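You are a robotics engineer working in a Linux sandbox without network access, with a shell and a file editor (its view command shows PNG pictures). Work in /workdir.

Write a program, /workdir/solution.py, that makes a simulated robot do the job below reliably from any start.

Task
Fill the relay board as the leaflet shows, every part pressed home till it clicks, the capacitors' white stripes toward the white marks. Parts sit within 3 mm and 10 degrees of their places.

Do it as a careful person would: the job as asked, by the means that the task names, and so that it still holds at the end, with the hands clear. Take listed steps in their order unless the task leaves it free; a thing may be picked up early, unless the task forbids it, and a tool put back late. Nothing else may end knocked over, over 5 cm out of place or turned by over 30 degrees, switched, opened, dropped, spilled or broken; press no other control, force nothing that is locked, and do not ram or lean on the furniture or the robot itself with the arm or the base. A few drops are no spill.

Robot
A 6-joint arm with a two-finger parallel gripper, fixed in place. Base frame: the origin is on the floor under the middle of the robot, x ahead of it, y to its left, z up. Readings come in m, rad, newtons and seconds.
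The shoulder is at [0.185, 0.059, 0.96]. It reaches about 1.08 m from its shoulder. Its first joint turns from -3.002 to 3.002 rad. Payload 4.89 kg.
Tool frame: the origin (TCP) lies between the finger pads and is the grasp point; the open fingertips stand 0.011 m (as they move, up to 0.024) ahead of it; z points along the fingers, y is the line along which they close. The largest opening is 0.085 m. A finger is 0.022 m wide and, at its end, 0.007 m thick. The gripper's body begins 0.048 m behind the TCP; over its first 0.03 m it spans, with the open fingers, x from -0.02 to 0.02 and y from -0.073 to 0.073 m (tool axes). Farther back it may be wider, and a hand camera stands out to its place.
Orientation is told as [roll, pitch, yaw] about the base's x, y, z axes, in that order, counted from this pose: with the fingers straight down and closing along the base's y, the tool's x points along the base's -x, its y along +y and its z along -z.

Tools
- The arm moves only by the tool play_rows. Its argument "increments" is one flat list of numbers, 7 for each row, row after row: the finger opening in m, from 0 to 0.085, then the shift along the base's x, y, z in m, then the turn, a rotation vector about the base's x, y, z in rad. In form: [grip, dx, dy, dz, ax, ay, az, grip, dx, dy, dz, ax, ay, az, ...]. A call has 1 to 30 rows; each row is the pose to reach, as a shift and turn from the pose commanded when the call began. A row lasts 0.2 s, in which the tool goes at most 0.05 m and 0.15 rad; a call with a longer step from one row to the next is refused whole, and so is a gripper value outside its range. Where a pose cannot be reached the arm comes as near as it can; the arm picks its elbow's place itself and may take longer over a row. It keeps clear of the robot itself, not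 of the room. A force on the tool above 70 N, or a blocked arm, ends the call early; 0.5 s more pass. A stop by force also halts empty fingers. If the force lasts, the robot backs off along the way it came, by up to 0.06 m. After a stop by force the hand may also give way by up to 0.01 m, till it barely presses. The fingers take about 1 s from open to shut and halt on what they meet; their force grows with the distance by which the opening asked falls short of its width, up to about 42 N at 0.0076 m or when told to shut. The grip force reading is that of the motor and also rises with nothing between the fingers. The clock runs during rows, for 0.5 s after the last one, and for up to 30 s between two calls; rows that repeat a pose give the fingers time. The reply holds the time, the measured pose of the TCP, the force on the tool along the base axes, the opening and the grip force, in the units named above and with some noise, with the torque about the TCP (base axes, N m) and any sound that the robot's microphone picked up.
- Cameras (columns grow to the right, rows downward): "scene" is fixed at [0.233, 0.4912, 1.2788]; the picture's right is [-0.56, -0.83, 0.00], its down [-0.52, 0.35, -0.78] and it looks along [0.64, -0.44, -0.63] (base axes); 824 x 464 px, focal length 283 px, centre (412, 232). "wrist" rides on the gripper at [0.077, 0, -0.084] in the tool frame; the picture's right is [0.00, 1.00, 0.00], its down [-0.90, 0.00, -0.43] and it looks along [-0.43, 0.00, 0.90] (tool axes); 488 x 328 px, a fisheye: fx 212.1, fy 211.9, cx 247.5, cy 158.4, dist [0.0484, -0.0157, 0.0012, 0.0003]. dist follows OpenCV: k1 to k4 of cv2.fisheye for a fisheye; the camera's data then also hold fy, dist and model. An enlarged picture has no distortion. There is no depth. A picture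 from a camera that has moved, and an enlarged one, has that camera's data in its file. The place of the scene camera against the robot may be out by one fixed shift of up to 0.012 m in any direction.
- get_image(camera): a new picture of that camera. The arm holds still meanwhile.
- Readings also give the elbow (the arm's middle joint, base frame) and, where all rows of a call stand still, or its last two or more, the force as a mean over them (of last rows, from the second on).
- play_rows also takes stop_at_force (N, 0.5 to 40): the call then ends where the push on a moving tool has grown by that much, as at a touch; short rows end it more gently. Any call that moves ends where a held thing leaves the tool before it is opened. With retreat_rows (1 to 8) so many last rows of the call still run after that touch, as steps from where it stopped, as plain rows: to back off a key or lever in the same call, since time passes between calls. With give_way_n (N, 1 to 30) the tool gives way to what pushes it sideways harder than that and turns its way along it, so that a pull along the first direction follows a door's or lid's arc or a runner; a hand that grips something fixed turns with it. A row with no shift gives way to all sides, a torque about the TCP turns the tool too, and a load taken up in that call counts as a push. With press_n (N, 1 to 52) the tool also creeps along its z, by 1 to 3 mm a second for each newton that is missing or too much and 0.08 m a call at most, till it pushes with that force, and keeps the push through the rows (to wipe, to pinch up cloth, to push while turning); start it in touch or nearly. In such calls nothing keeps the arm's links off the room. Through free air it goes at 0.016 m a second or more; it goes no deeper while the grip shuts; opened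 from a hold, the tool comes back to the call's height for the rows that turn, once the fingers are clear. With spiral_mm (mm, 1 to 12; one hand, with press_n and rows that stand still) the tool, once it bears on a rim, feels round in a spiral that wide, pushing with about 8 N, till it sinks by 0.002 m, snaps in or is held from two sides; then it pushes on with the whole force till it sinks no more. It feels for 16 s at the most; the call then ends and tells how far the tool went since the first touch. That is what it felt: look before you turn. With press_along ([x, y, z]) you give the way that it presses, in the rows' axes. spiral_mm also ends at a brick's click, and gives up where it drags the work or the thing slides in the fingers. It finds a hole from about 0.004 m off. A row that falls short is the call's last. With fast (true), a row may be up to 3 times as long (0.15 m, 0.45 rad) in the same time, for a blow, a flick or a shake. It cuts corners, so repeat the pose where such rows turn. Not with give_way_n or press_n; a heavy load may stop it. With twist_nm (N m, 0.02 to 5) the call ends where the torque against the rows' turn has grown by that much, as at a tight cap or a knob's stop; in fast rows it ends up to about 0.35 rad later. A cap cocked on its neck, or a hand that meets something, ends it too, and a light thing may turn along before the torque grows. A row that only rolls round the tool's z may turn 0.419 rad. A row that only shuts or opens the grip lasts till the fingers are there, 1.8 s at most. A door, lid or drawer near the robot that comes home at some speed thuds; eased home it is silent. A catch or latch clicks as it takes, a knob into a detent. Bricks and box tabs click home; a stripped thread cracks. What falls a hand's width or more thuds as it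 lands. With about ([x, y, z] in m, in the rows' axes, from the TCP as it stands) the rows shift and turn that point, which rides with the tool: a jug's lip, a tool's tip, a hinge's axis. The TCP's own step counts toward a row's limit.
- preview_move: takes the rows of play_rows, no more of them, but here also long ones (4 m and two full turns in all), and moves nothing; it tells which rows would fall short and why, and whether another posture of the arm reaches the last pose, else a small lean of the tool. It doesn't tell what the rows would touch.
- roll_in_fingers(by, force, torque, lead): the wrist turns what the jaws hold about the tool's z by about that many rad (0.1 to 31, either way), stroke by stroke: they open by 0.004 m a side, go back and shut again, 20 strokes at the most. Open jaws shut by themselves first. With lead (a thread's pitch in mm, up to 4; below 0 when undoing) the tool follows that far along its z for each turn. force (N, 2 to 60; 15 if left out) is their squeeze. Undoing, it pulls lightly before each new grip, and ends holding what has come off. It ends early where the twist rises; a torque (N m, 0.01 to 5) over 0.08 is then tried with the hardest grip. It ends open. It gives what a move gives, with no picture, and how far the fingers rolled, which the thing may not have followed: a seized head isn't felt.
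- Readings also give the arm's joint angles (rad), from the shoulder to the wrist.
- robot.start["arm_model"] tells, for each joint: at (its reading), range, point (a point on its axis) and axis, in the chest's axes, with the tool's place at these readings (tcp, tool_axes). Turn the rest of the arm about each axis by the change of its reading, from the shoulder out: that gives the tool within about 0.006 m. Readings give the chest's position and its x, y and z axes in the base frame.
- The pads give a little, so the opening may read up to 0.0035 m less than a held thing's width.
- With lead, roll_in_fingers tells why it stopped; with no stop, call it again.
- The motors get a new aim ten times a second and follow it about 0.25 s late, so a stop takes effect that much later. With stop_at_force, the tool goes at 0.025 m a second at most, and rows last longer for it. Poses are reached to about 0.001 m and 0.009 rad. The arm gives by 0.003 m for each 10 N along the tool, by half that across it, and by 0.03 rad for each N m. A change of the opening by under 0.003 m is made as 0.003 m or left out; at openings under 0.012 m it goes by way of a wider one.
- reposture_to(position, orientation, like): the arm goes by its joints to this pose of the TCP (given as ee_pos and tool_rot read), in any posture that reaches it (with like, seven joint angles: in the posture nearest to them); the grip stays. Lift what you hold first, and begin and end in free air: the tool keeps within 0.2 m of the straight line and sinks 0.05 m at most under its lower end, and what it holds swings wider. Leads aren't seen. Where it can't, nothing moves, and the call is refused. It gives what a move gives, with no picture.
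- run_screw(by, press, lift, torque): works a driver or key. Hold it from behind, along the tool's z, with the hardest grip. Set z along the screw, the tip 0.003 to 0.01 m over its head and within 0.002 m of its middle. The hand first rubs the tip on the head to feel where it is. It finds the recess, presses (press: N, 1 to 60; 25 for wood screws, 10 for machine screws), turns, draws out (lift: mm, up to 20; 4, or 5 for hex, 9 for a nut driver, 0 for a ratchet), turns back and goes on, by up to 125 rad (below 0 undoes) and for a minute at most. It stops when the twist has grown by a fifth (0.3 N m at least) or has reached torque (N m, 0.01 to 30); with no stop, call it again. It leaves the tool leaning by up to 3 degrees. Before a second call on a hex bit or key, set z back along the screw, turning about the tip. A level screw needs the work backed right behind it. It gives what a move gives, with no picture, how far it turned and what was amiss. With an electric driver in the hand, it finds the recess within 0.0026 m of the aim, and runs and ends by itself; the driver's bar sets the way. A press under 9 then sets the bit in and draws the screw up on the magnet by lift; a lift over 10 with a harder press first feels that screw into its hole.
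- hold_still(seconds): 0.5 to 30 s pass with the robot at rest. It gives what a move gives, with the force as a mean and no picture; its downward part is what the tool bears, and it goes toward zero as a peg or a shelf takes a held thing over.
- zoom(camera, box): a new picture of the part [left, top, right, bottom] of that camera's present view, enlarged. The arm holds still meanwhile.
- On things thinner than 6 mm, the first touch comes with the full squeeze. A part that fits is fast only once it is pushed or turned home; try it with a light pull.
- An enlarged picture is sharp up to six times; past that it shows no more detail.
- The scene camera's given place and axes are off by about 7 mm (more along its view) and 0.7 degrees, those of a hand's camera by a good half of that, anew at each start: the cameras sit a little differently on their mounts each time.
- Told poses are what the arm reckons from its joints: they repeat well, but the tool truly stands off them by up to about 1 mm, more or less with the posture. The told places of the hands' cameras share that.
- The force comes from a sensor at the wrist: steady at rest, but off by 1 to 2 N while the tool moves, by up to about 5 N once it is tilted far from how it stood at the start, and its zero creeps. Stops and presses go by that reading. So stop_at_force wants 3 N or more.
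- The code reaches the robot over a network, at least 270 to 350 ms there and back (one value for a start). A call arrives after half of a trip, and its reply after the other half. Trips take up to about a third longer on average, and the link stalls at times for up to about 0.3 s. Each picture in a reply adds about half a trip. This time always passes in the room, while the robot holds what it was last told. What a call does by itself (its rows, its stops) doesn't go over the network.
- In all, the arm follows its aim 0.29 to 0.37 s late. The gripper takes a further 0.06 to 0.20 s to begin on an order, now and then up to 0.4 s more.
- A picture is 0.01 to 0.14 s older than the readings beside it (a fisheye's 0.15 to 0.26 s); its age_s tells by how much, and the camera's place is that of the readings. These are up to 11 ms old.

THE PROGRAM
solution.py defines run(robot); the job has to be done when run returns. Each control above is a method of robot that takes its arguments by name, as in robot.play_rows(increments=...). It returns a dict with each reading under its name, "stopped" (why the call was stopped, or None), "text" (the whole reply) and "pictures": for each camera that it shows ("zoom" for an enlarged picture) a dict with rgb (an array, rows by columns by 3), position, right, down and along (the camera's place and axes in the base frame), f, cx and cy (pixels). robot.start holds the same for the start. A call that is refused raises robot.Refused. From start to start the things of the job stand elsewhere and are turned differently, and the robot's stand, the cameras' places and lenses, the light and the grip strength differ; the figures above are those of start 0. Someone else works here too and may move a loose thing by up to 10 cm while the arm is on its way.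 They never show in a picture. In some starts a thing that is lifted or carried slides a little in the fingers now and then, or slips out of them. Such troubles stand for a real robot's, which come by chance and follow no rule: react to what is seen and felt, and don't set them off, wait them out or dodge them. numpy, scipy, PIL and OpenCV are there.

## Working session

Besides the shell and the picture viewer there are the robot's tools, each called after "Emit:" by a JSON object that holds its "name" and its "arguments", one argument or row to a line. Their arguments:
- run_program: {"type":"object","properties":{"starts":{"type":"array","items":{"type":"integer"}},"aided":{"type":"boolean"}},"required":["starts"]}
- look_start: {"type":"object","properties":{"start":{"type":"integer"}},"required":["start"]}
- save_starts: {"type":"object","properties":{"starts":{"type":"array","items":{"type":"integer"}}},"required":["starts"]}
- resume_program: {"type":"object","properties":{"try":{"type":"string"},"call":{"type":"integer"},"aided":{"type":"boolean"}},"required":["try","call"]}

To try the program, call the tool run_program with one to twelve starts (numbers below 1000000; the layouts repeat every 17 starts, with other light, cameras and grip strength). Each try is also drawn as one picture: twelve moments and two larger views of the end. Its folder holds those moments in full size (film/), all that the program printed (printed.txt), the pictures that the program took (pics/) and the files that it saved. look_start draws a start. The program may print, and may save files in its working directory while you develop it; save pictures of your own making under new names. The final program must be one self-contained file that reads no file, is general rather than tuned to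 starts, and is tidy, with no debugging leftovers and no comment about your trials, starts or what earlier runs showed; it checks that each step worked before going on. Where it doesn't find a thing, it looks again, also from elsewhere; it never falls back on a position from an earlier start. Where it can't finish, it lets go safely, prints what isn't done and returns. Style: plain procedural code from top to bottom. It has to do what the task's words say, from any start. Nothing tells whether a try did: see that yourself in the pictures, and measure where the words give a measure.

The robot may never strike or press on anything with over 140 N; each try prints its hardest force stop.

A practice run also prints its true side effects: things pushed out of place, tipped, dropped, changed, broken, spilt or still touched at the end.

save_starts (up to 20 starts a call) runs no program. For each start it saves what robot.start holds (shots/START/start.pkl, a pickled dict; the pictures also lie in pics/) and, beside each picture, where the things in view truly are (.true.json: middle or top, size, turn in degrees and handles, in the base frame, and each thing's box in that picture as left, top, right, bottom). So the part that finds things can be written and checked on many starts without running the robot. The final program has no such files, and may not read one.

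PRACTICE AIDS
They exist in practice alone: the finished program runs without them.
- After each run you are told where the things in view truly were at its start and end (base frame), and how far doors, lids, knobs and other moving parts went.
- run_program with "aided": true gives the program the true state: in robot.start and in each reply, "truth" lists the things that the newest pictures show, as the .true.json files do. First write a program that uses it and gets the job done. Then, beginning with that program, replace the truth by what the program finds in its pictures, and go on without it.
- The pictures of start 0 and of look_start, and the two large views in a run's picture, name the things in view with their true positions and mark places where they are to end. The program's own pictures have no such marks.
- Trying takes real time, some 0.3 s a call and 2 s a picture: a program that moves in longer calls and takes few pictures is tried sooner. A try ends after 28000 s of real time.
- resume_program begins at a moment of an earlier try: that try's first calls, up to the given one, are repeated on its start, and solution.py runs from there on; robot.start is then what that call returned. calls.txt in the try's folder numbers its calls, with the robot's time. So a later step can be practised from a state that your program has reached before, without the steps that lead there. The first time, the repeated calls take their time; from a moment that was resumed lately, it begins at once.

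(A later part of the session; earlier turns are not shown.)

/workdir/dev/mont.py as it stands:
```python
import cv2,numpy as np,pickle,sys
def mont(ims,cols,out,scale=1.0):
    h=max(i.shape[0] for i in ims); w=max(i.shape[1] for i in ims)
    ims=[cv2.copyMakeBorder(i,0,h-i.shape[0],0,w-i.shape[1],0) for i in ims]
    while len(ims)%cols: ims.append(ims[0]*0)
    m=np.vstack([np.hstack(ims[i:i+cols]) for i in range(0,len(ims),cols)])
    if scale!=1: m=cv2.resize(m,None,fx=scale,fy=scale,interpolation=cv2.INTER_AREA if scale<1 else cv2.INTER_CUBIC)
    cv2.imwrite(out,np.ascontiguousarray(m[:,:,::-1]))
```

```bash
cd /workdir; cat src/k_handle.py src/l_main.py dev/dbg.py dev/build.sh
```

```text
# ---------------------------------------------------------------- picking up and setting down

def clear_heights():
    return height_map([*things(but=arm.held), air(40)])


def between_pads(hold, part):
    """The pose in the tool's frame that closing pads give to a part: centred, and square to them."""
    across = hold[1, :3]
    if part.barrel and abs(across[2]) < 0.5:
        true = unit(across * (X + Y))
    else:
        true = np.sign(across) * (abs(across) == abs(across).max())
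    middle = pad_face(part, true)[1]
    squared = pose(axes=hold[:3, :3] @ turn(np.cross(true, across)))
    return shifted(squared, apply(hold, middle) * (X + Z) - apply(squared, middle))


def way_out(part, heights):
    """The shortest level shift after which nothing is above the held part."""
    shifts = np.array([far * slanted(a * DEG, np.pi / 2) for far in (0, 4, 8, 12, 17, 23) for a in range(0, 360, 15)])
    free = above(heights[0], apply(part.at, part.skin) + shifts[:, None]) > -3
    free &= has_room(np.array([shifted(arm.aim, s + 1.5 * Z) for s in shifts]), arm.width, heights)
    return shifts[free.argmax()]


def come_over(part, leg):
    """Bring the fingers over a part and see that it still lies there. Gives the pose to go down to."""
    arm.opening = leg.opening
    travel(shifted(part.at @ leg.grip, 45 * way_up(part.at @ leg.grip)), clear_heights(), rest=3)
    view = picture(middle_of(part), part.form.radius + 18)
    others = in_the_way(things(but=part), middle_of(part), part.form.radius + 5, [view])
    seen = refine(part.form, part.at, [view], (2.1, 1.4, 1, 0.7), np.diag([3.0] * 3 + [3000] * 3), others)
    score = judge(part.form, seen, [view], others)
    note("before grip", score, twist_between(part.at, seen) * [1, 1, 1, 57, 57, 57], at=seen)  #DBG
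    if score < 0.35 and leg.opening > 0:
        raise Trouble("it is no longer where it was")
    part.at = seen if leg.opening > 0 else part.at
    return part.at @ leg.grip


def let_go(opening):
    """Open the fingers, and draw them off upward."""
    if arm.held:
        arm.held.at, arm.held = arm.tool @ arm.hold, None
    if opening != arm.opening:
        set_fingers(opening)
    move(shifted(arm.aim, 40 * way_up(arm.aim)), 15, 0)


def pick_up(part, leg, heights):
    target = come_over(part, leg)
    if feel(target, 5, start=shifted(target, 38 * way_up(target))):
        note("touched", arm.tool[2, 3] - target[2, 3], arm.force)  #DBG
        if distance(arm.aim, target) > 3:
            let_go(leg.opening)
            raise Trouble("a finger came down on something")
        move(shifted(arm.aim, way_up(target)))
    set_fingers(0)
    note("gripped", leg.width, arm.width, arm.force, twist_between(target, arm.tool) * [1, 1, 1, 57, 57, 57])  #DBG
    if not -4.5 < arm.width - leg.width < 2.5:
        let_go(leg.opening)
        raise Trouble("the fingers didn't close on it")
    arm.held, arm.hold, arm.taken_at = part, between_pads(inverse(arm.tool) @ part.at, part), arm.tool
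    out = way_out(part, heights)
    if out.any():
        note("way out", out)  #DBG
        feel(shifted(arm.aim, out + 0.5 * Z), 8)


def put_down(tool):
    """Lower the held part from above this tool pose until it rests, and let it go."""
    travel(shifted(tool, 10 * Z), clear_heights())
    feel(shifted(tool, -4 * Z), 4, 3)
    note("laid", arm.tool[2, 3] - tool[2, 3], arm.force)  #DBG
    let_go(arm.width + 8)


def drag(part, leg):
    """Slide a part over the table under the closed fingertips."""
    target = come_over(part, leg)
    touched = feel(shifted(target, -6 * Z), 4, 3, shifted(target, 38 * Z))
    note("drag touch", touched, arm.tool[2, 3] - target[2, 3], arm.force)  #DBG
    if touched and distance(arm.aim, target) < 7:
        start = shifted(arm.aim, -1.2 * Z)
        feel(shifted(start, (leg.goal - part.at)[:3, 3]), 20, 5, start)
        note("dragged", (arm.tool - start)[:3, 3], arm.force)  #DBG
        part.at = shifted(part.at, (arm.tool - start)[:3, 3] * (X + Y))
    move(shifted(arm.aim, 40 * Z), 15, 0)


# ---------------------------------------------------------------- setting a part in

def hold_give(view):
    """Stiffness of a held part against leaving its pose: it can slide and turn between the pads."""
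    across = np.outer(arm.hold[1, :3], arm.hold[1, :3])
    tight = 3e4 * (np.eye(3) - across) + 50 * across
    if arm.held.barrel:
        tight[2], tight[:, 2], tight[2, 2] = 0, 0, 50
    sight = unit(apply(inverse(arm.tool @ arm.hold), view.camera[:3, 3]) - arm.held.middle)
    return np.block([[0.3 * np.eye(3) + 2 * across + 30 * np.outer(sight, sight), 0 * across], [0 * across, tight]])


def check_hold():
    """Look at the held part; it may have slid or turned between the pads."""
    part, pads = arm.held, (fingertip(arm.width) - 8) * Z
    view = picture(apply(arm.tool @ arm.hold, part.middle), part.form.radius + 10)
    fits = []
    for changes in ([(0, 0), (0, -6), (0, 6)], [(x, a) for x in (-5, 0, 5) for a in (-22, -12, 0, 12, 22)]):
        for x, a in changes:
            at = arm.tool @ pose(pads + x * X, turn(Y * a * DEG)) @ pose(-pads) @ arm.hold
            at = refine(part.form, at, [view], (2.5, 1.6, 1, 0.6, 0.4), hold_give(view))
            fits.append((judge(part.form, at, [view], reach=0.6), at))
        score, best = max(fits, key=lambda fit: fit[0])
        if score > 0.55:
            break
    if part.barrel and len(part.ways) == 1:
        for roll in range(30, 360, 30):
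            at = refine(part.form, best @ pose(axes=turn(Z * roll * DEG)), [view], (2.5, 1.6, 1, 0.6, 0.4), hold_give(view))
            fits.append((judge(part.form, at, [view], reach=0.6) - 0.03, at))
        score, best = max(fits, key=lambda fit: fit[0])
    hold = inverse(arm.tool) @ best
    note("hold", np.array([f[0] for f in fits]), twist_between(arm.hold, hold) * [1, 1, 1, 57, 57, 57], at=best)  #DBG
    if score < 0.25:
        set_fingers(0)
        raise Trouble("it doesn't sit in the fingers as it should")
    arm.hold = hold


def check_host(form, at, goal):
    """Fit the board or a foam block to a view taken from close above a goal on it."""
    view = picture(goal[:3, 3], 75)
    others = [*((p.coarse, p.at) for p in world.parts if p.at is not None and p is not arm.held
                and distance(p.at, arm.tool) < 200), (arm.held.coarse, arm.tool @ arm.hold)]
    seen = refine(form, at, [view], (2, 1.4, 1, 0.7, 0.5), np.diag([0.5] * 3 + [3e5, 3e5, 2e4]), others)
    note("host", edge_support(form, seen, [view], others, 0.6)[0], twist_between(at, seen) * [1, 1, 1, 1000, 1000, 1000], at=seen)  #DBG
    return seen


def gap_to(goal):
    """How far the held part stands above its goal."""
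    return (arm.tool @ arm.hold)[2, 3] - goal[2, 3]


def line_up(part, leg, offset):
    """Bring the held part over its goal and look at both. Gives the goal as seen, and the tool's pose there."""
    form, host = (BOARD, world.board) if leg.kind == "socket" else next(
        (FOAMS[side], world.foams[side]) for side, _, _ in part.pockets)
    hover = shifted(leg.goal, (part.depth + 8) * Z) @ inverse(arm.hold)
    if distance(arm.aim, hover) < 30 and angle(arm.aim, hover) < 0.3:
        move(hover, 10, 3)
    else:
        travel(hover, clear_heights(), rest=3)
    check_hold()
    goal = check_host(form, host, leg.goal) @ inverse(host) @ leg.goal
    tool = goal @ pose([*offset, 0]) @ inverse(arm.hold)
    if not has_room(shifted(tool, 2 * Z)[None], arm.width, height_map(things(but=part)))[0]:
        raise Trouble("as it sits in the fingers there is no room to set it in")
    return goal, tool


def set_in(part, leg):
    """Push the held part into its socket till it clicks, or into a pocket of the foam, and let it go."""
    clicks, first_force = arm.clicks, 16 if leg.kind == "socket" else 6
    for offset in ((0, 0), (0, 0), (0, 0.8), (0, -0.8), (0.8, 0), (-0.8, 0)):
        goal, tool = line_up(part, leg, offset)
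        feel(shifted(tool, (-7 if leg.kind == "socket" else -2) * Z), first_force, 2.5, shifted(tool, (part.depth + 3) * Z))
        note("pushed", apply(inverse(goal), (arm.tool @ arm.hold)[:3, 3]), arm.force, arm.clicks - clicks)  #DBG
        if leg.kind == "socket" and arm.clicks == clicks and gap_to(goal) < part.depth - 2:
            feel(shifted(arm.aim, -(gap_to(goal) + 14) * Z), 35, 2)
            note("pushed hard", apply(inverse(goal), (arm.tool @ arm.hold)[:3, 3]), arm.force, arm.clicks - clicks)  #DBG
        if arm.clicks > clicks or leg.kind == "pocket" and gap_to(goal) < part.depth / 2:
            let_go(arm.width + 8)
            part.at, part.home = goal, leg.kind == "socket"
            return
        move(shifted(tool, (part.depth + 4) * Z), 4, 0)
    raise Trouble("it didn't go in")


# ---------------------------------------------------------------- the job

def survey():
    views = find_board()
    for side in (0, 1):
        find_foam(side, views)
    for _ in range(2):
        find_parts([part for part in world.parts if part.at is None], views)


def fit_part(part):
    """Take a part from where it lies to its socket, by as many legs as that needs."""
    if part.at is None:
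        search(part)
    leg = None
    for _ in range(5):
        if leg is None or leg.kind != "pocket":
            examine(part)
        heights = height_map(things(but=part))
        leg = plan(part, heights)
        if leg is None:
            raise Trouble("there is no room for a grip")
        note("LEG", part.name, leg.kind, np.arccos(-leg.grip[2, 2]) / DEG, leg.grip[2, 0] < -0.1, leg.opening - getattr(leg, "width", 0))  #DBG
        if leg.kind == "drag":
            drag(part, leg)
            continue
        pick_up(part, leg, heights)
        if leg.kind == "table":
            put_down(leg.goal @ inverse(arm.hold))
        else:
            set_in(part, leg)
        if part.home:
            return


def put_back():
    """Lay what is still in the fingers where it came from."""
    try:
        if arm.held:
            put_down(arm.taken_at)
    except Trouble:
        feel(shifted(arm.aim, -120 * Z), 4)
        let_go(arm.width + 8)


def run(robot):
    arm.robot = robot
    take(robot.start)
    arm.aim, arm.shoulder = arm.tool, 1000 * np.array(robot.start["chest position"]) + 60 * X
    world.parts = leaflet_parts()
    survey()
    for part in world.parts:
        for _ in range(3):
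            try:
                fit_part(part)
                break
            except Trouble as trouble:
                note("TROUBLE", part.name, trouble, at=None)  #DBG
                put_back()
    travel(waiting_pose(), clear_heights())
    print("not done:", [part.name for part in world.parts if not part.home])


# ---- development only
import pickle as _pk, time as _tm, traceback as _tb
np.set_printoptions(precision=2, suppress=True, linewidth=200, floatmode='fixed')
_D = Record(calls=0, t=0, log=[], views=[], file=None, t0=0)
def note(*a, **k):
    txt = ' '.join(f'{x:.2f}' if isinstance(x, (float, np.floating)) else str(x).replace('  ', ' ').replace('  ', ' ').replace('[ ', '[') for x in a)
    _D.file.write(f'{_D.calls} {txt}\n'); _D.file.flush()
    if k or a[0] == 'LEG':
        _D.log.append(dict(k, txt=txt, call=_D.calls, nviews=len(_D.views), hold=arm.hold, tool=arm.tool, state=_state()))
def _state():
    return dict(board=world.board, foams=list(world.foams), leaflet=world.leaflet, mount=cameras.mount, white=dict(cameras.white), aim=arm.aim, opening=arm.opening,
                held=next((i for i, p in enumerate(world.parts) if p is arm.held), None), parts=[(p.at, p.last_seen, p.home) for p in world.parts])
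_KNOWN = {'stopped','text','t','ee_pos','tool_rot','wrist_force','wrist_torque','gripper_width','finger_force','joint angles','elbow','pictures','truth','chest position','chest axes','arm_model','mean force',"joints allow a turn about the tool's z of"}
class _Robot:
    def __init__(s, r): s.r = r; s.start = r.start; s.Refused = r.Refused
    def __getattr__(s, name):
        def call(**k):
            _D.calls += 1; r = getattr(s.r, name)(**k); _D.last = f"{r.get('t', 0) - _D.t:.1f}s {r.get('stopped')} " + str({a: b for a, b in r.items() if a not in _KNOWN}); _D.t = r.get('t', _D.t); _D.joints = r.get('joint angles'); _D.truth = r.get('truth')
            if r.get('heard'): note('heard', r['heard'])
            if r.get('stopped') and 'as much as was asked' not in r['stopped']: note('stopped', r['stopped'][:150])
            return r
        return call
_D.cpu, _D.real, _has_room = 330, 2400, has_room
def has_room(*a, **k):
    if _tm.process_time() > _D.cpu or _tm.time() - _D.t0 > _D.real: raise RuntimeError('watchdog')
    return _has_room(*a, **k)
_picture, _run = picture, run
def picture(point, radius):
    v = _picture(point, radius); _D.views.append(dict(call=_D.calls, tool=v.tool, f=v.f, centre=v.centre, width=arm.width, truth=_D.truth)); return v
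def run(robot):
    _D.file = open('log.txt', 'w'); _D.t0 = _tm.time(); c0 = _tm.process_time()
    try: _run(_Robot(robot))
    except Exception: print(_tb.format_exc()[-700:])
    finally:
        _pk.dump(dict(log=_D.log, views=_D.views, state=_state()), open('log.pkl', 'wb'))
        import resource; print(f'sim {_D.t:.0f}s real {_tm.time()-_D.t0:.0f}s cpu {_tm.process_time()-c0:.0f}s calls {_D.calls} mem {resource.getrusage(0).ru_maxrss//1024}')
#!/bin/bash
# build.sh dbg | final
cd /workdir
if [ "$1" = final ]; then cat src/*.py | grep -v '#DBG' > solution.py; else cat src/*.py dev/dbg.py $2 > solution.py; fi
python3 -m py_compile solution.py && rm -rf __pycache__ && wc -l solution.py
```

```bash
cd /workdir; cat dev/lib.py; cat dev/t37.py dev/t38.py dev/t15.py; ls runs | tail -20; ls runs/014_start9; ls start0/pics
```

```text
import sys,glob,pickle,time,json; sys.path.insert(0,'/workdir/dev')
from mont import mont
for _f in sorted(glob.glob('/workdir/src/*.py')): exec(compile(open(_f).read(),_f,'exec'),globals())
np.set_printoptions(precision=2,suppress=True,linewidth=170)
def oldview(p,cal=np.zeros(6)):
    cam=pose(np.array(p['position'])*1e3,Rotation.from_matrix(np.array([p['right'],p['down'],p['along']]).T).as_matrix())
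    tool=pose(np.array(p['ee_pos'])*1e3,Rotation.from_euler('xyz',p['tool_rot']).as_matrix()@np.diag([-1.,1,-1]))
    return Record(rgb=p['rgb'],smooth=cv2.GaussianBlur(p['rgb'].astype(np.float32),(0,0),0.8),told=cam,camera=nudged(cam,cal),f=p['f'],centre=np.array([p['cx'],p['cy']])-0.5,hand=[],tool=tool,opening=p['grip']*1e3,tag=p['tag'])
CAL0=np.array([-3.77,-0.16,4.88,-8.89e-3,8.14e-3,0.68e-3])
def draw(view,things,crop=None,size=None,gain=True):
    im=view.rgb.astype(np.float32); k=1; o=np.zeros(2)
    if crop is not None:
        c,d=project(view,np.array(crop[0],float)); h=crop[1]*view.f/d; k=size/(2*h); o=c-h
        im=cv2.warpAffine(im,np.array([[k,0,-o[0]*k],[0,k,-o[1]*k]]),(size,size),flags=cv2.INTER_CUBIC)
    if gain: im=im*min(3,230/max(np.percentile(im,98),1))
    im=np.ascontiguousarray(np.clip(im,0,255).astype(np.uint8))
    for form,at in things:
        i,P,_,_,_=seen_edges(form,apply(inverse(at),view.camera[:3,3]))
        for u in (project(view,apply(at,P))[0]-o)*k: cv2.circle(im,(int(u[0]*16),int(u[1]*16)),12,(0,255,255),-1,cv2.LINE_AA,4)
    return im
def measure(make,x0,insts,reaches=(2,1.5,1,0.7,0.5,0.4,0.4),freeviews=0.1,fixpose=False,step=1.5):
    """insts: list of [pose,views]; fits dims + poses + small per-view camera corrections"""
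    names=list(x0); x=np.array([x0[n] for n in names],float)
    for reach in reaches:
        form=shape(make(**dict(zip(names,x))),step); Fs=[]
        for j in range(len(x)):
            for e in (1e-4,-1e-4):
                y=x.copy(); y[j]+=e; g=shape(make(**dict(zip(names,y))),step)
                if len(g.edges)==len(form.edges): break
            Fs.append((g.edges-form.edges)/e)
        nv=sum(len(i[1]) for i in insts); n=len(x)+6*len(insts)+6*nv; R=[];E=[];W=[]; c=len(x)+6*len(insts); pull=np.zeros(n); cs=[]
        for ii,(at,views) in enumerate(insts):
            for v in views:
                if not hasattr(v,'cam0'): v.cam0=v.camera.copy()
                pull[c:c+6]=twist_between(v.camera,v.cam0); cs.append((v,c))
                m=match_edges(form,at,v,reach)
                if m:
                    i,_,_,out,_=seen_edges(form,apply(inverse(at),v.camera[:3,3])); out=out[np.searchsorted(i,m.index)]
                    nl=m.normal@at[:3,:3]; r=np.zeros((len(nl),n))
                    for j,F in enumerate(Fs): r[:,j]=((F[m.index,:3]+F[m.index,12:13]*out)*nl).sum(1)
                    r[:,len(x)+6*ii:len(x)+6*ii+6]=np.c_[nl,np.cross(m.local,nl)]
                    nc=m.normal@v.camera[:3,:3]; pc=apply(inverse(v.camera),m.world)
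                    r[:,c:c+6]=-np.c_[nc,np.cross(pc,nc)]
                    R.append(r);E.append(m.error);W.append(m.weight)
                c+=6
        R=np.vstack(R);E=np.concatenate(E);W=np.concatenate(W)
        K=np.diag(np.r_[np.full(len(x),0.3),np.tile([1e-2]*3+[1]*3,len(insts))*(1e9 if fixpose else 1),np.tile(np.r_[[1]*3,[2e5]*3]*(0.5/freeviews)**2,nv)])
        s=solve(R,E,W,0.5*reach,K,pull); x+=s[:len(x)]
        for ii in range(len(insts)): insts[ii][0]=nudged(insts[ii][0],s[len(x)+6*ii:len(x)+6*ii+6])
        for v,c in cs: v.camera=nudged(v.camera,s[c:c+6])
    print(' '.join(f'{a}={b:.2f}' for a,b in zip(names,x)),'| med',np.median(abs(E[W>.3])).round(3))
    return dict(zip(names,x)),shape(make(**dict(zip(names,x))),step)
def mkview(p,err=np.eye(4),source='wrist'):
    v=oldview(p); v.camera=v.told@err; v.maps={}; v.source=source
    if source=='wrist': v.hand=[(shape(fingers(v.opening),99),v.tool)]
    return v
def startview(s):
    p=dict(pickle.load(open(f'/workdir/shots/{s}/start.pkl','rb'))['pictures']['scene'],ee_pos=[0,0,0],tool_rot=[0,0,0],grip=0,tag='scene'); return mkview(p,source='scene')
def tiles(s,tags=('tile','first')): return [mkview(p) for p in pickle.load(open(glob.glob(f'/workdir/runs/00[67]_start{s}/log.pkl')[0],'rb')) if p['tag'] in tags and p['rgb'].shape[0]==488]
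def unslim(d,err):
    v=Record(**d); v.smooth=cv2.GaussianBlur(v.rgb.astype(np.float32),(0,0),0.8); v.camera=v.told@err; v.maps={}; return v
def rundir(s): return f'/workdir/runs/{"009" if s<8 else "010"}_start{s}'
def survey(s):
    L=pickle.load(open(rundir(s)+'/log.pkl','rb')); cameras.white=L['white']; cameras.error=L['error']; cameras.mount=L['mount']
    world.board=L['board']; world.leaflet=L['leaflet']; world.foams=[None,None]; world.parts=leaflet_parts()
    return [unslim(d,L['error']) for d in L['V']],[unslim(d,L['error']) for d in L['C']]
arm.shoulder=np.array([60,0,960.])
def unslim2(d):
    v=Record(**d); v.smooth=cv2.GaussianBlur(v.rgb.astype(np.float32),(0,0),0.8); v.camera=v.tool@cameras.mount; v.maps={}; return v
def closeups(s):
    L=pickle.load(open(sorted(glob.glob(f'/workdir/runs/011_start{s}/log.pkl'))[-1],'rb')); cameras.white=L['white']; cameras.mount=L['mount']
    world.board=L['board']; world.leaflet=L['leaflet']; world.foams=L['foams']; world.parts=leaflet_parts()
    for p,(at,sc,lead,vs),first in zip(world.parts,L['parts'],L['first']): p.at,p.score,p.lead,p.raw,p.first=at,sc,lead,vs,first
    return L
def note(*a,**k): pass
def loadrun(name):
    L=pickle.load(open(f'/workdir/runs/{name}/log.pkl','rb')); L['name']=name; L['pics']=sorted(glob.glob(f'/workdir/runs/{name}/pics/*_zoom.png'),key=lambda f:int(f.split('/')[-1].split('_')[0])); setstate(L['state']); return L
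def setstate(S):
    if not world.parts: world.parts=leaflet_parts()
    world.board,world.foams,world.leaflet,cameras.mount,cameras.white=S['board'],S['foams'],S['leaflet'],S['mount'],S['white']; world.table=S.get('table',S['board'])
    for p,(at,ex,home) in zip(world.parts,S['parts']): p.at,p.last_seen,p.home=at,ex,home
    arm.held=None if S['held'] is None else world.parts[S['held']]; arm.aim=S['aim']; arm.opening=S['opening']
def getview(L,i):
    d=L['views'][i]; rgb=cv2.imread(L['pics'][i])[...,::-1].copy()
    return Record(rgb=rgb,smooth=cv2.GaussianBlur(rgb.astype(np.float32),(0,0),0.8),camera=d['tool']@cameras.mount,tool=d['tool'],f=d['f'],centre=d['centre'],source='wrist',maps={},hand=[(FINGER,a) for a in finger_poses(d['tool'],d['width'])],width=d['width'])
def label(im,t): cv2.putText(im,t,(3,14),0,0.45,(255,255,0),1,cv2.LINE_AA); return im
TNAMES={'clear fuse cover':'fuse cover','gold heat sink':'heat sink','purple capacitor':'capacitor','cream timer module':'timer','two-way terminal plug':'2-way plug','three-way terminal plug':'3-way plug','four-way terminal plug':'4-way plug','small red knob':'red knob','small white knob':'white knob'}
def truth_of(L,i,p,near):
    T=[t for t in L['views'][i].get('truth') or [] if TNAMES.get(t['name'],t['name'])==p.name]
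    return min(T,key=lambda t:np.linalg.norm(np.array(t['centre'])*1e3-near)) if T else None
def holds(run,starts=(0,1,2,3,5,6,9,16)):
    for s in starts:
        L=loadrun(f'{run}_start{s}'); first=False
        for e in L['log']:
            if e['txt'].startswith('LEG'): first=True; leg=e['txt']
            if e['txt'].startswith('hold'):
                setstate(e['state']); e['first'],e['leg'],e['s']=first,leg,s; first=False; yield L,e,arm.held
# regression of fit_closely on logged examine events
from lib import *
import collections
hard={'9:153','9:635','2:252','9:592','5:386','3:521','5:124','9:597','0:532','1:451','9:244','16:293','0:57','9:659'}
only=sys.argv[1]=='hard'; R=collections.defaultdict(list)
for s in map(int,sys.argv[2:]):
    L=loadrun(f'014_start{s}')
    for k,e in enumerate(L['log']):
        w=e['txt'].split()
        if w[0]=='examine' and not (k+1<len(L['log']) and L['log'][k+1]['txt'].startswith('examine')):
            key=f"{s}:{e['call']}"
            if only and key not in hard: continue
            setstate(e['state']); p=next(p for p in world.parts if p.at is not None and np.allclose(p.at,e['at'])); V=[getview(L,i) for i in range(e['nviews']-int(w[-3]),e['nviews'])]
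            old=p.at; t0=time.process_time(); sc,lead,sh=fit_closely(p,V); dt=time.process_time()-t0; t=truth_of(L,e['nviews']-1,p,middle_of(p))
            err=np.linalg.norm(apply(p.at,p.form.middle)-np.array(t['centre'])*1e3) if t else -1; tilt=np.arccos(p.at[2,2].clip(-1,1))/DEG
            R[w[-4]].append((sc,sh,lead,dt))
            if key in hard or err>3 or sh<0.5 or angle(old,p.at)>0.06 or (t and min(abs(tilt-t['tilt']),abs(180-tilt-t['tilt']))>3): print(key,e['txt'][8:],f'-> {sc:.2f} {lead:.2f} share {sh:.2f} err {err:.1f} tilt {tilt:.0f}',t and t['tilt'],f'turned {angle(old,p.at)/DEG:.0f} {dt:.1f}s')
if not only:
    for k,r in R.items(): print(k,len(r),np.percentile(r,[10,50],axis=0).T.ravel())
from lib import *
s,c=sys.argv[2].split(':'); L=loadrun(f'{sys.argv[1]}_start{s}'); e=next(e for e in L['log'] if e['call']>=int(c) and e['txt'].startswith('examine')); setstate(e['state'])
p=next(p for p in world.parts if p.at is not None and np.allclose(p.at,e['at'])); n=int(sys.argv[3]); V=[getview(L,i) for i in range(e['nviews']-n,e['nviews'])]
print(fit_closely(p,V),truth_of(L,e['nviews']-1,p,middle_of(p)),apply(p.at,p.form.middle),p.at[2,:3])
mont([draw(v,[(p.form,p.at)],(middle_of(p),p.form.radius+10),330) for v in V],4,'v/a.png')
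# planner over all layouts, with surveyed poses
from t4 import *
def note(*a,**k): pass
def desc(part,kind,leg):
    if kind=='drag': return f'DRAG{(inverse(world.board)@leg.goal)[:2,3]-(inverse(world.board)@part.at)[:2,3]}lean{np.arccos(-(part.at@leg.grip)[2,2])/DEG:.0f}'
    g=leg.grip; lean=np.arccos(-g[2,2])/DEG
    return kind[0]+(f'{lean:.0f}' if kind!='table' else ('L' if abs(g[2,1])>.5 else ''))+('c' if g[2,0]<-.1 and kind!='table' else '')+('~' if kind=='table' and np.abs(g[:3,1]).max()<.995 and not part.barrel else '')+('!' if leg.opening-leg.width<8 else '')
for s in map(int,sys.argv[1:]):
    world.board,world.leaflet,world.foams,ats=pickle.load(open(f'dev/world{s}.pkl','rb')); world.parts=leaflet_parts(); t0=time.time(); out=[]
    for p,at in zip(world.parts,ats): p.at=at
    for p in world.parts:
        o=[]; t1=time.time()
        if p.at is None: out.append('none'); continue
        for k in range(4):
            leg=plan(p,height_map(things(but=p))); kind=leg and leg.kind
            if kind is None: o.append('FAIL:'+p.name); p.at=world.board@p.socket; break
            o.append(desc(p,kind,leg)); p.at=leg.goal
            if kind=='socket': break
        out.append('>'.join(o)+(f'({time.time()-t1:.0f}s)' if time.time()-t1>4 else ''))
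    print(s,' '.join(out),f'{time.time()-t0:.0f}s',flush=True)
012_start0
012_start7
013_start0
013_start1
013_start2
013_start7
013_start8
013_start9
014_start0
014_start1
014_start16
014_start2
014_start3
014_start5
014_start6
014_start9
015_start2
015_start5
015_start6
015_start9
calls.txt
film
film.png
log.pkl
log.txt
pics
printed.txt
solution.py
000_scene.json
000_scene.png
000_wrist.json
000_wrist.png
```

View /workdir/start0/pics/000_scene.png

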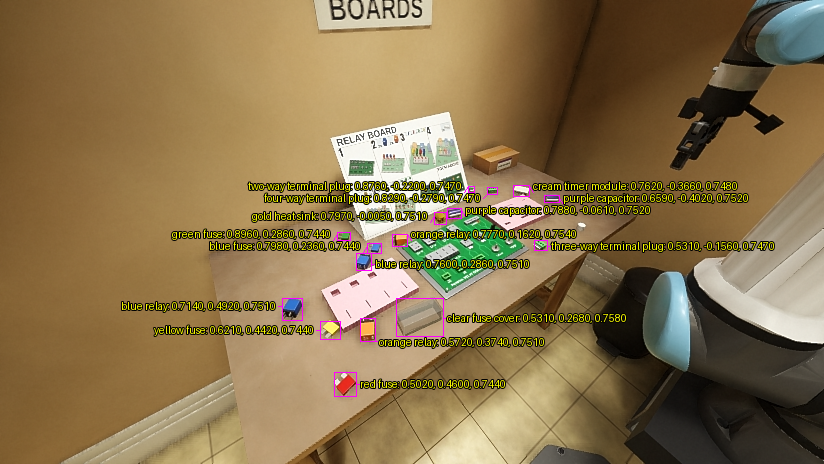

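```bash
cd /workdir; export OMP_NUM_THREADS=1 OPENBLAS_NUM_THREADS=1; cat dev/show.py dev/ins.py; python3 dev/ins.py 014 2>&1 | head -120
```

```text
import sys,re
f=sys.argv[1]; a=int(sys.argv[2]) if len(sys.argv)>2 else 0; b=int(sys.argv[3]) if len(sys.argv)>3 else 1e9
skip=sys.argv[4].split(',') if len(sys.argv)>4 else []
last=None; out=''
for l in open(f'/workdir/runs/{f}/log.txt'):
    w=l.split(); n=int(w[0])
    if not a<=n<=b or w[1] in ['settle']+skip: continue
    nums=re.findall(r'-?\d+\.?\d*',l)[1:]
    if w[1]=='push': out+=('' if last=='push' else f'\n{n} push')+f' {float(nums[0]):.1f}:{float(nums[3]):.0f}'; last='push'
    elif w[1]=='heard' and last in('push',): out+=' *'+w[2]
    elif w[1]=='probe': out+=('' if last=='probe' else f'\n{n} probe')+f' ({float(nums[6]):.1f},{float(nums[7]):.1f})>{float(nums[2]):.1f}'; last='probe'
    else: out+='\n'+re.sub(r'(\.\d)\d',r'\1',l.rstrip()) if w[1] not in('examine','hold','before','host') else '\n'+l.rstrip(); last=w[1]
print(out)
# ins.py RUN [name filter] -> one line per socket/pocket leg
import sys,re,glob,collections
rows=collections.defaultdict(list)
for d in sorted(glob.glob(f'/workdir/runs/{sys.argv[1]}_start*')):
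    s=d.split('start')[-1]; cur=None
    for l in open(d+'/log.txt'):
        w=l.split(); num=lambda t:[float(x) for x in re.findall(r'-?\d+\.?\d*',t)]
        if w[1]=='LEG':
            kind=w[-4]; name=' '.join(w[2:-4]); cur=None
            if kind in('socket','pocket'): cur=[f"{s}:{w[0]} {kind[0]}{float(w[-3]):.0f}{'c' if w[-2]=='True' else ''}"]; rows[name.split()[-1]].append(cur)
        elif cur is None: continue
        elif w[1]=='hold':
            g=re.findall(r'\[(.*?)\]',l); sc=max(num(g[0])); t=num(g[1]); cur.append(f"h{sc:.1f}/{sum(x*x for x in t[:3])**.5:.1f}/{sum(x*x for x in t[3:])**.5:.0f}")
        elif w[1]=='pushed':
            g=re.findall(r'\[(.*?)\]',l); cur.append(('H' if w[2]=='hard' else 'p')+f"{num(g[0])[2]:.0f}"+('*' if w[-1]!='0' else ''))
        elif w[1]=='TROUBLE': cur.append('T:'+' '.join(w[-3:])); cur=None
for k,v in rows.items():
    if len(sys.argv)>2 and k not in sys.argv[2:]: continue
    ok=[r for r in v if len(r)<=4 and r[-1].endswith('*') or len(r)==3 and r[0].split()[1][0]=='p' and r[-1][0]=='p']
    print(f'## {k}: {len(ok)}/{len(v)} first try; hard {sum(r[-1][0]=="H" for r in ok)}')
    for r in v:
        if r not in ok: print('  ',' '.join(r))
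## relay: 28/37 first try; hard 5
   0:51 s55 T:where it was
   1:99 s50c h1.2/1.4/6 p0 H-1 h1.2/1.0/0 p-0 H-0 h1.2/0.0/0 p8 h1.2/0.0/0 p0 H0 h1.2/0.0/0 p-0 H0 h1.2/0.1/0 p0 H0 T:didn't go in
   1:150 s50c h1.1/1.2/5 p-0 H-0 h1.2/0.1/0 p0 H0 h1.2/0.0/0 p0 H0 h1.1/0.1/0 p0 H0 h1.2/0.1/0 p1 H0 h1.2/0.0/0 p4 H0 T:didn't go in
   1:202 s50c h1.1/0.8/5 p-0 H0 h1.2/0.1/0 p0 H0 h1.2/0.0/0 p0 H0 h1.2/0.1/0 p0 H0 h1.2/0.0/0 p2 H0 h1.2/0.0/0 p1 H0 T:didn't go in
   16:97 s50c h1.0/2.8/7 T:set it in
   16:117 s50c h1.1/2.9/6 T:set it in
   16:135 s50c h1.0/2.8/6 T:set it in
   2:104 s55 h0.9/1.5/3 p9 h1.1/1.9/4 p0*
   6:121 s50 T:of the fingers
## fuse: 26/30 first try; hard 1
   2:125 s50c h0.8/0.4/1 p4 H-4 h0.4/9.3/15 p11 h0.8/0.5/11 p11 h0.6/0.8/4 T:set it in
   2:234 s45c h1.5/0.3/2 T:set it in
   2:252 s55 h0.9/4.4/27 T:set it in
   9:133 s50 h0.7/0.2/0 p1* T:where it was
## cover: 5/8 first try; hard 4
   1:316 s0 h0.6/5.4/2 p9 H4 h0.3/3.1/12 p13 H-0*
   16:257 s0 T:of the fingers
   9:228 s45 T:where it was
## sink: 5/17 first try; hard 0
   16:323 s50 h0.6/0.5/0 p0 H-2 h0.5/0.5/2 p-2 H-3 h0.4/0.3/2 p-3 H-3 h0.3/3.1/5 p6 H-3 h0.7/0.4/1 p20 h0.7/0.0/0 p-0 H-1 T:didn't go in
   16:376 s50 T:of the fingers
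   2:325 s55 h0.8/0.2/0 p1 H-7 h0.3/3.9/17 T:set it in
   2:349 s55 h0.8/0.0/0 p1 H-6 h0.5/4.3/2 p-2 H-4 h0.5/3.8/18 T:set it in
   2:380 s55 h0.5/6.5/1 p25 h0.6/0.4/4 p5 H-2 h1.1/3.6/1 T:set it in
   3:242 s50 h0.7/0.1/0 p1 H-4 h0.4/3.4/5 p7 H-5 h0.7/4.5/1 p19 h0.6/0.6/1 p19 h0.7/0.6/0 p20 h0.8/0.9/1 p0 H0 T:didn't go in
   3:292 s50 h0.6/0.5/1 p2 H-4 h0.4/3.7/5 p6 H-5 h0.4/5.2/4 p20 h0.7/1.1/2 p20 h0.7/0.5/1 p19 h0.7/0.6/2 p-0 H-0 T:didn't go in
   3:344 s50 h0.7/0.2/0 p1 H-4 h0.4/3.5/7 p10 H-5 h0.4/5.2/4 p20 h0.7/1.2/2 p20 h0.8/0.7/1 p20 h0.9/0.8/1 T:set it in
   5:213 s50 h0.7/0.3/0 p0 H-4 h0.5/1.0/2 p-3 H-9 h0.2/1.6/1 T:as it should
   9:262 s55 h0.8/0.4/0 p1 H-0 h0.7/0.3/1 p-0 H-1 h0.7/0.3/2 p-1 H-2 h0.5/0.6/3 p18 h0.6/1.5/3 p-1 H-2 h0.5/1.0/1 p18 T:didn't go in
   9:311 s55 h0.8/0.3/0 p1 H0 h0.8/0.3/1 p0 H-1 h0.7/0.3/2 p-1 H-2 h0.6/0.4/2 p-1 H-2 h0.6/1.4/1 p-2 H-3 h0.5/0.9/1 p18 T:didn't go in
   9:361 s55 h0.8/0.5/0 p1 H-1 h0.7/4.3/0 p-0 H-1 h0.7/0.3/1 p19 h0.6/0.1/0 p18 h0.6/0.5/1 p19 h0.7/0.2/0 p19 T:didn't go in
## capacitor: 5/26 first try; hard 0
   0:307 s50 h0.9/0.3/16 p7 h0.9/0.2/6 p7 h0.9/0.1/15 p7 h0.9/0.3/140 T:set it in
   0:340 s50 h0.9/0.1/127 T:set it in
   0:358 s50 h0.9/1.8/126 T:set it in
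   0:375 s55 h1.0/0.5/117 T:set it in
   0:396 s55 h0.9/0.1/119 T:set it in
   0:417 s55 h0.8/0.3/1 p7 h0.9/1.3/2 p7 h0.9/0.1/0 p1*
   16:406 s50 h0.9/0.2/2 p6 h1.0/0.1/0 p-2*
   2:425 s50 h1.0/0.1/63 p6 h1.0/0.1/1 p7 h1.0/0.0/1 p7 h1.0/0.5/1 p6 h1.0/0.3/2 p6 h1.0/0.1/0 p6 T:didn't go in
   2:470 s50 h1.0/0.1/2 p6 h1.0/0.4/61 p6 h1.1/0.1/1 p6 h1.0/0.0/62 p6 h1.0/0.0/0 p6 h1.1/0.2/0 p6 T:didn't go in
   2:516 s50 h1.1/0.1/1 p6 h1.1/0.0/0 p6 h1.1/0.0/0 p6 h1.1/0.1/0 p6 h1.1/0.0/1 p6 h1.1/0.0/0 p6 T:didn't go in
   3:390 s55 T:where it was
   3:411 s50 h0.9/1.5/158 T:set it in
   3:445 s55 h1.0/0.4/0 p6 h1.0/0.2/3 p-0*
   5:282 s55 h0.9/0.4/126 T:set it in
   5:307 s50 h1.0/0.3/152 T:set it in
   5:332 s55 h1.0/0.1/152 T:set it in
   6:331 s50 h1.0/0.6/62 p6 h1.0/0.0/0 p6 h1.0/0.2/36 p6 h1.0/0.1/0 p6 h1.0/0.1/117 p10 T:arm fell short
   9:408 s55 h1.0/0.5/120 T:set it in
   9:427 s55 h0.9/0.6/120 T:set it in
   9:450 s50 h0.9/0.8/1 p7 h0.9/0.2/0 p7 h0.9/0.2/0 p6 h1.0/0.1/0 p7 h0.9/0.0/0 p7 h1.0/0.0/0 p6 T:didn't go in
   9:511 s55 h1.2/0.9/2 p7 h1.2/1.1/3 p0*
## timer: 6/16 first try; hard 0
   0:442 p55 h0.6/6.4/4 p5 h0.6/1.1/2 p12 h0.6/1.3/2 p13 h0.6/0.2/0 p6 h0.6/0.1/0 p12 h0.5/0.0/0 p5 T:didn't go in
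   0:494 p55 h0.6/0.5/6 p8 h0.7/2.3/5 p-0
   0:511 s0 h0.2/12.4/31 T:as it should
   1:410 s0 h0.2/12.2/31 T:as it should
   1:430 s0 h0.2/0.3/0 T:as it should
   2:608 s0 h0.3/6.7/6 p6 h0.3/6.4/6 p0*
   3:479 s0 h0.2/7.7/8 T:as it should
   3:499 s0 h0.4/12.0/31 p-0 H-0 h0.2/12.0/23 T:as it should
   5:363 s0 h0.3/12.1/31 p-1 H-2 h0.2/12.3/26 T:as it should
   9:566 s0 h0.3/6.4/6 p6 h0.2/12.8/29 T:as it should
## knob: 11/18 first try; hard 0
   0:537 s15 T:no free way
   0:541 s15 T:no free way
   0:545 s15 T:no free way
   0:549 s0 T:of the fingers
   2:631 s45 h0.4/1.5/7 T:set it in
   2:651 s45 h0.5/1.5/6 p14 h0.6/0.9/3 p2*
   9:616 s0 h0.6/0.2/0 p1* T:where it was
## plug: 13/28 first try; hard 0
   0:592 s45c T:down on something
   0:600 s45c T:down on something
   0:608 s45c T:down on something
   0:616 s30c h0.6/4.5/21 p10 h0.6/4.7/21 p-0*
   0:651 s45c T:down on something
   0:661 s45c T:down on something
   0:669 s45c T:down on something
   1:487 s20c h0.4/8.4/13 p11 h0.3/3.5/11 p9 h0.4/0.0/0 p9 h0.4/0.0/0 p9 h0.5/0.0/0 p9 h0.4/0.0/0 p9 T:didn't go in
   16:510 s45c T:of the fingers
   16:556 s45 h0.5/1.8/7 p8 h0.5/2.0/6 p-1*
   3:553 s50c h0.8/1.5/4 p7 h0.9/0.1/0 p7 h0.9/0.0/0 p7 h0.9/0.0/0 p-1*
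   5:445 s30c h0.5/9.8/20 p6 h0.3/4.0/13 p10 h0.5/6.6/17 p3 H2 h0.4/4.7/5 p10 h0.4/3.8/23 p11 h0.6/5.6/7 p2 H-1*
   5:507 s55c h1.2/1.9/5 T:set it in
   5:524 s55c h1.2/1.9/5 T:set it in
   9:682 s30c h0.7/4.5/20 p11 h0.7/4.7/20 p-1*
```

```bash
cd /workdir; head -70 runs/014_start1/log.txt | cut -c1-170; cat runs/014_start*/printed.txt | cut -c1-250
```

```text
36 examine orange relay 2 0.91 0.16
36 LEG orange relay socket 50.00 False 12.00
40 before grip 1.05 [0.01 0.16 0.22 0.09 -0.16 0.21]
42 gripped 27.90 28.10 [0.96 -1.48 0.19] [-0.23 -0.03 -0.25 -0.07 -0.11 -0.09]
45 hold [0.72 0.71 0.64] [0.19 0.11 -0.04 -0.01 -0.22 -0.01]
46 host 0.56 [0.17 0.56 -0.21 -0.10 -0.04 0.26]
47 heard snap
47 pushed [0.18 -0.13 0.82] [2.30 -0.40 -9.60] 1
53 examine blue relay 2 1.27 0.21
53 LEG blue relay table 90.00 True 12.00
55 before grip 1.39 [0.13 -0.12 0.18 0.02 -0.88 -0.00]
57 gripped 27.90 28.10 [0.49 -1.03 1.08] [-0.10 0.47 -3.18 -0.00 -0.09 -0.03]
60 laid 0.19 [0.00 -0.40 2.00]
66 examine blue relay 2 1.31 0.08
66 LEG blue relay socket 50.00 False 12.00
69 before grip 1.20 [-0.05 0.06 0.05 -0.06 -0.12 0.12]
71 gripped 27.90 28.10 [0.35 0.51 -0.50] [-2.13 0.04 -2.88 -0.22 0.30 -0.07]
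74 hold [1.06 1.05 1.05] [0.26 0.09 -0.06 -0.01 -0.46 0.01]
75 host 0.59 [-0.07 0.26 -0.17 -0.21 0.22 -0.35]
76 heard snap
76 pushed [-0.01 0.22 0.56] [1.90 -0.70 -8.90] 1
82 examine blue relay 2 1.33 0.09
82 LEG blue relay socket 50.00 False 12.00
84 before grip 1.19 [-0.05 0.03 0.08 -0.07 -0.09 0.01]
86 gripped 27.90 28.10 [0.78 0.65 -0.02] [-2.10 -0.42 -2.52 0.22 0.45 0.03]
89 hold [1.04 1.05 1.02] [0.10 0.10 -0.21 0.00 0.05 -0.00]
90 host 0.51 [-0.02 0.38 -0.23 0.08 -0.07 -0.07]
91 heard snap
91 pushed [0.24 -0.19 0.86] [3.00 -1.30 -7.70] 1
99 examine orange relay 2 1.34 0.20
99 LEG orange relay socket 50.00 True 12.00
101 before grip 1.12 [0.15 -0.13 0.07 0.06 0.10 0.01]
103 gripped 27.90 28.10 [0.92 -0.20 0.16] [2.17 0.74 -2.44 0.22 0.43 0.02]
106 hold [1.19 1.02 1.12] [0.20 -0.19 -1.39 0.01 -5.62 -0.01]
107 host 0.56 [0.42 -0.20 -0.27 1.47 -0.28 -0.17]
108 pushed [0.13 -0.12 0.07] [-1.50 2.20 12.20] 0
109 pushed hard [-0.05 -0.05 -0.58] [-2.70 1.70 2.90] 0
112 hold [1.16 1.04 1.04] [0.03 -0.00 1.01 0.02 -0.41 0.00]
113 host 0.59 [0.48 0.04 -0.24 1.08 0.20 -1.17]
114 pushed [-0.20 -0.11 -0.03] [-2.00 -0.50 -4.60] 0
115 pushed hard [-0.09 -0.01 -0.11] [-4.10 0.90 3.60] 0
118 hold [1.17 1.06 1.09] [-0.00 0.04 -0.02 0.02 0.05 0.00]
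119 host 0.57 [0.27 -0.11 -0.37 0.51 1.26 -0.38]
120 pushed [0.36 1.79 7.97] [1.60 -0.80 0.50] 0
123 hold [1.17 1.04 1.02] [0.00 0.00 0.00 0.00 -0.08 0.01]
124 host 0.58 [0.20 -0.06 -0.42 0.67 0.62 -0.77]
125 pushed [0.07 -0.17 0.24] [1.40 -0.20 1.30] 0
126 pushed hard [0.01 -0.19 0.25] [0.40 0.40 3.60] 0
129 hold [1.18 1.06 1.04] [0.00 0.01 0.04 0.01 0.02 0.01]
130 host 0.58 [0.26 -0.16 -0.12 0.91 0.38 0.28]
131 pushed [0.11 0.03 -0.05] [1.40 0.20 1.50] 0
132 pushed hard [0.11 -0.04 0.06] [-3.00 1.30 4.30] 0
135 hold [1.18 1.08 1.06] [0.00 -0.01 0.06 0.01 -0.01 0.00]
136 host 0.56 [0.21 -0.06 -0.22 0.78 0.77 -0.97]
137 pushed [0.03 -0.18 0.03] [0.60 0.50 1.10] 0
138 pushed hard [0.09 -0.23 0.10] [-3.00 1.60 3.40] 0
139 TROUBLE orange relay it didn't go in
142 laid 0.50 [0.70 0.20 0.70]
150 examine orange relay 2 1.33 0.21
150 LEG orange relay socket 50.00 True 12.00
152 before grip 1.09 [0.08 -0.22 0.03 -0.02 0.09 0.09]
154 gripped 27.90 28.10 [0.40 -0.71 0.43] [0.28 0.40 0.05 -0.07 0.08 0.08]
157 hold [1.12 0.96 1.01] [0.15 -0.14 -1.18 0.04 -5.23 -0.01]
158 host 0.55 [0.23 -0.05 -0.17 0.94 0.32 -0.24]
159 pushed [0.29 -0.06 -0.03] [1.40 -0.50 0.30] 0
160 pushed hard [0.31 -0.10 -0.02] [0.30 0.50 3.80] 0
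163 hold [1.18 1.04 1.10] [0.00 -0.01 0.09 0.04 -0.15 -0.00]
164 host 0.59 [0.35 -0.09 -0.29 1.17 0.50 -0.47]
165 pushed [0.02 -0.09 0.12] [1.90 -0.60 1.00] 0
166 pushed hard [0.06 -0.09 0.25] [0.40 0.30 4.90] 0
not done: ['green fuse', 'capacitor', 'timer', 'red knob', '2-way plug', '4-way plug']
sim 1961s real 2435s cpu 216s calls 675 mem 303
not done: ['orange relay', 'timer']
sim 1596s real 2072s cpu 139s calls 576 mem 303
not done: ['blue relay', 'fuse cover']
sim 1751s real 2198s cpu 165s calls 606 mem 303
not done: ['heat sink', 'capacitor']
sim 2090s real 2744s cpu 197s calls 752 mem 304
not done: ['heat sink', 'capacitor', 'timer']
sim 1809s real 2349s cpu 164s calls 638 mem 302
not done: ['orange relay', 'yellow fuse', 'capacitor', 'timer']
sim 1701s real 2183s cpu 233s calls 553 mem 304
Traceback (most recent call last):
  File "solution.py", line 1637, in run
    try: _run(_Robot(robot))
         ~~~~^^^^^^^^^^^^^^^
  File "solution.py", line 1606, in run
    travel(waiting_pose(), clear_heights())
    ~~~~~~^^^^^^^^^^^^^^^^^^^^^^^^^^^^^^^^^
  File "solution.py", line 955, in travel
    raise Trouble("there is no free way")
<run_path>.Trouble: there is no free way

sim 1076s real 8827s cpu 7518s calls 364 mem 304
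not done: ['green fuse', 'heat sink', 'capacitor', 'timer', '2-way plug']
sim 1996s real 2605s cpu 208s calls 716 mem 304
```

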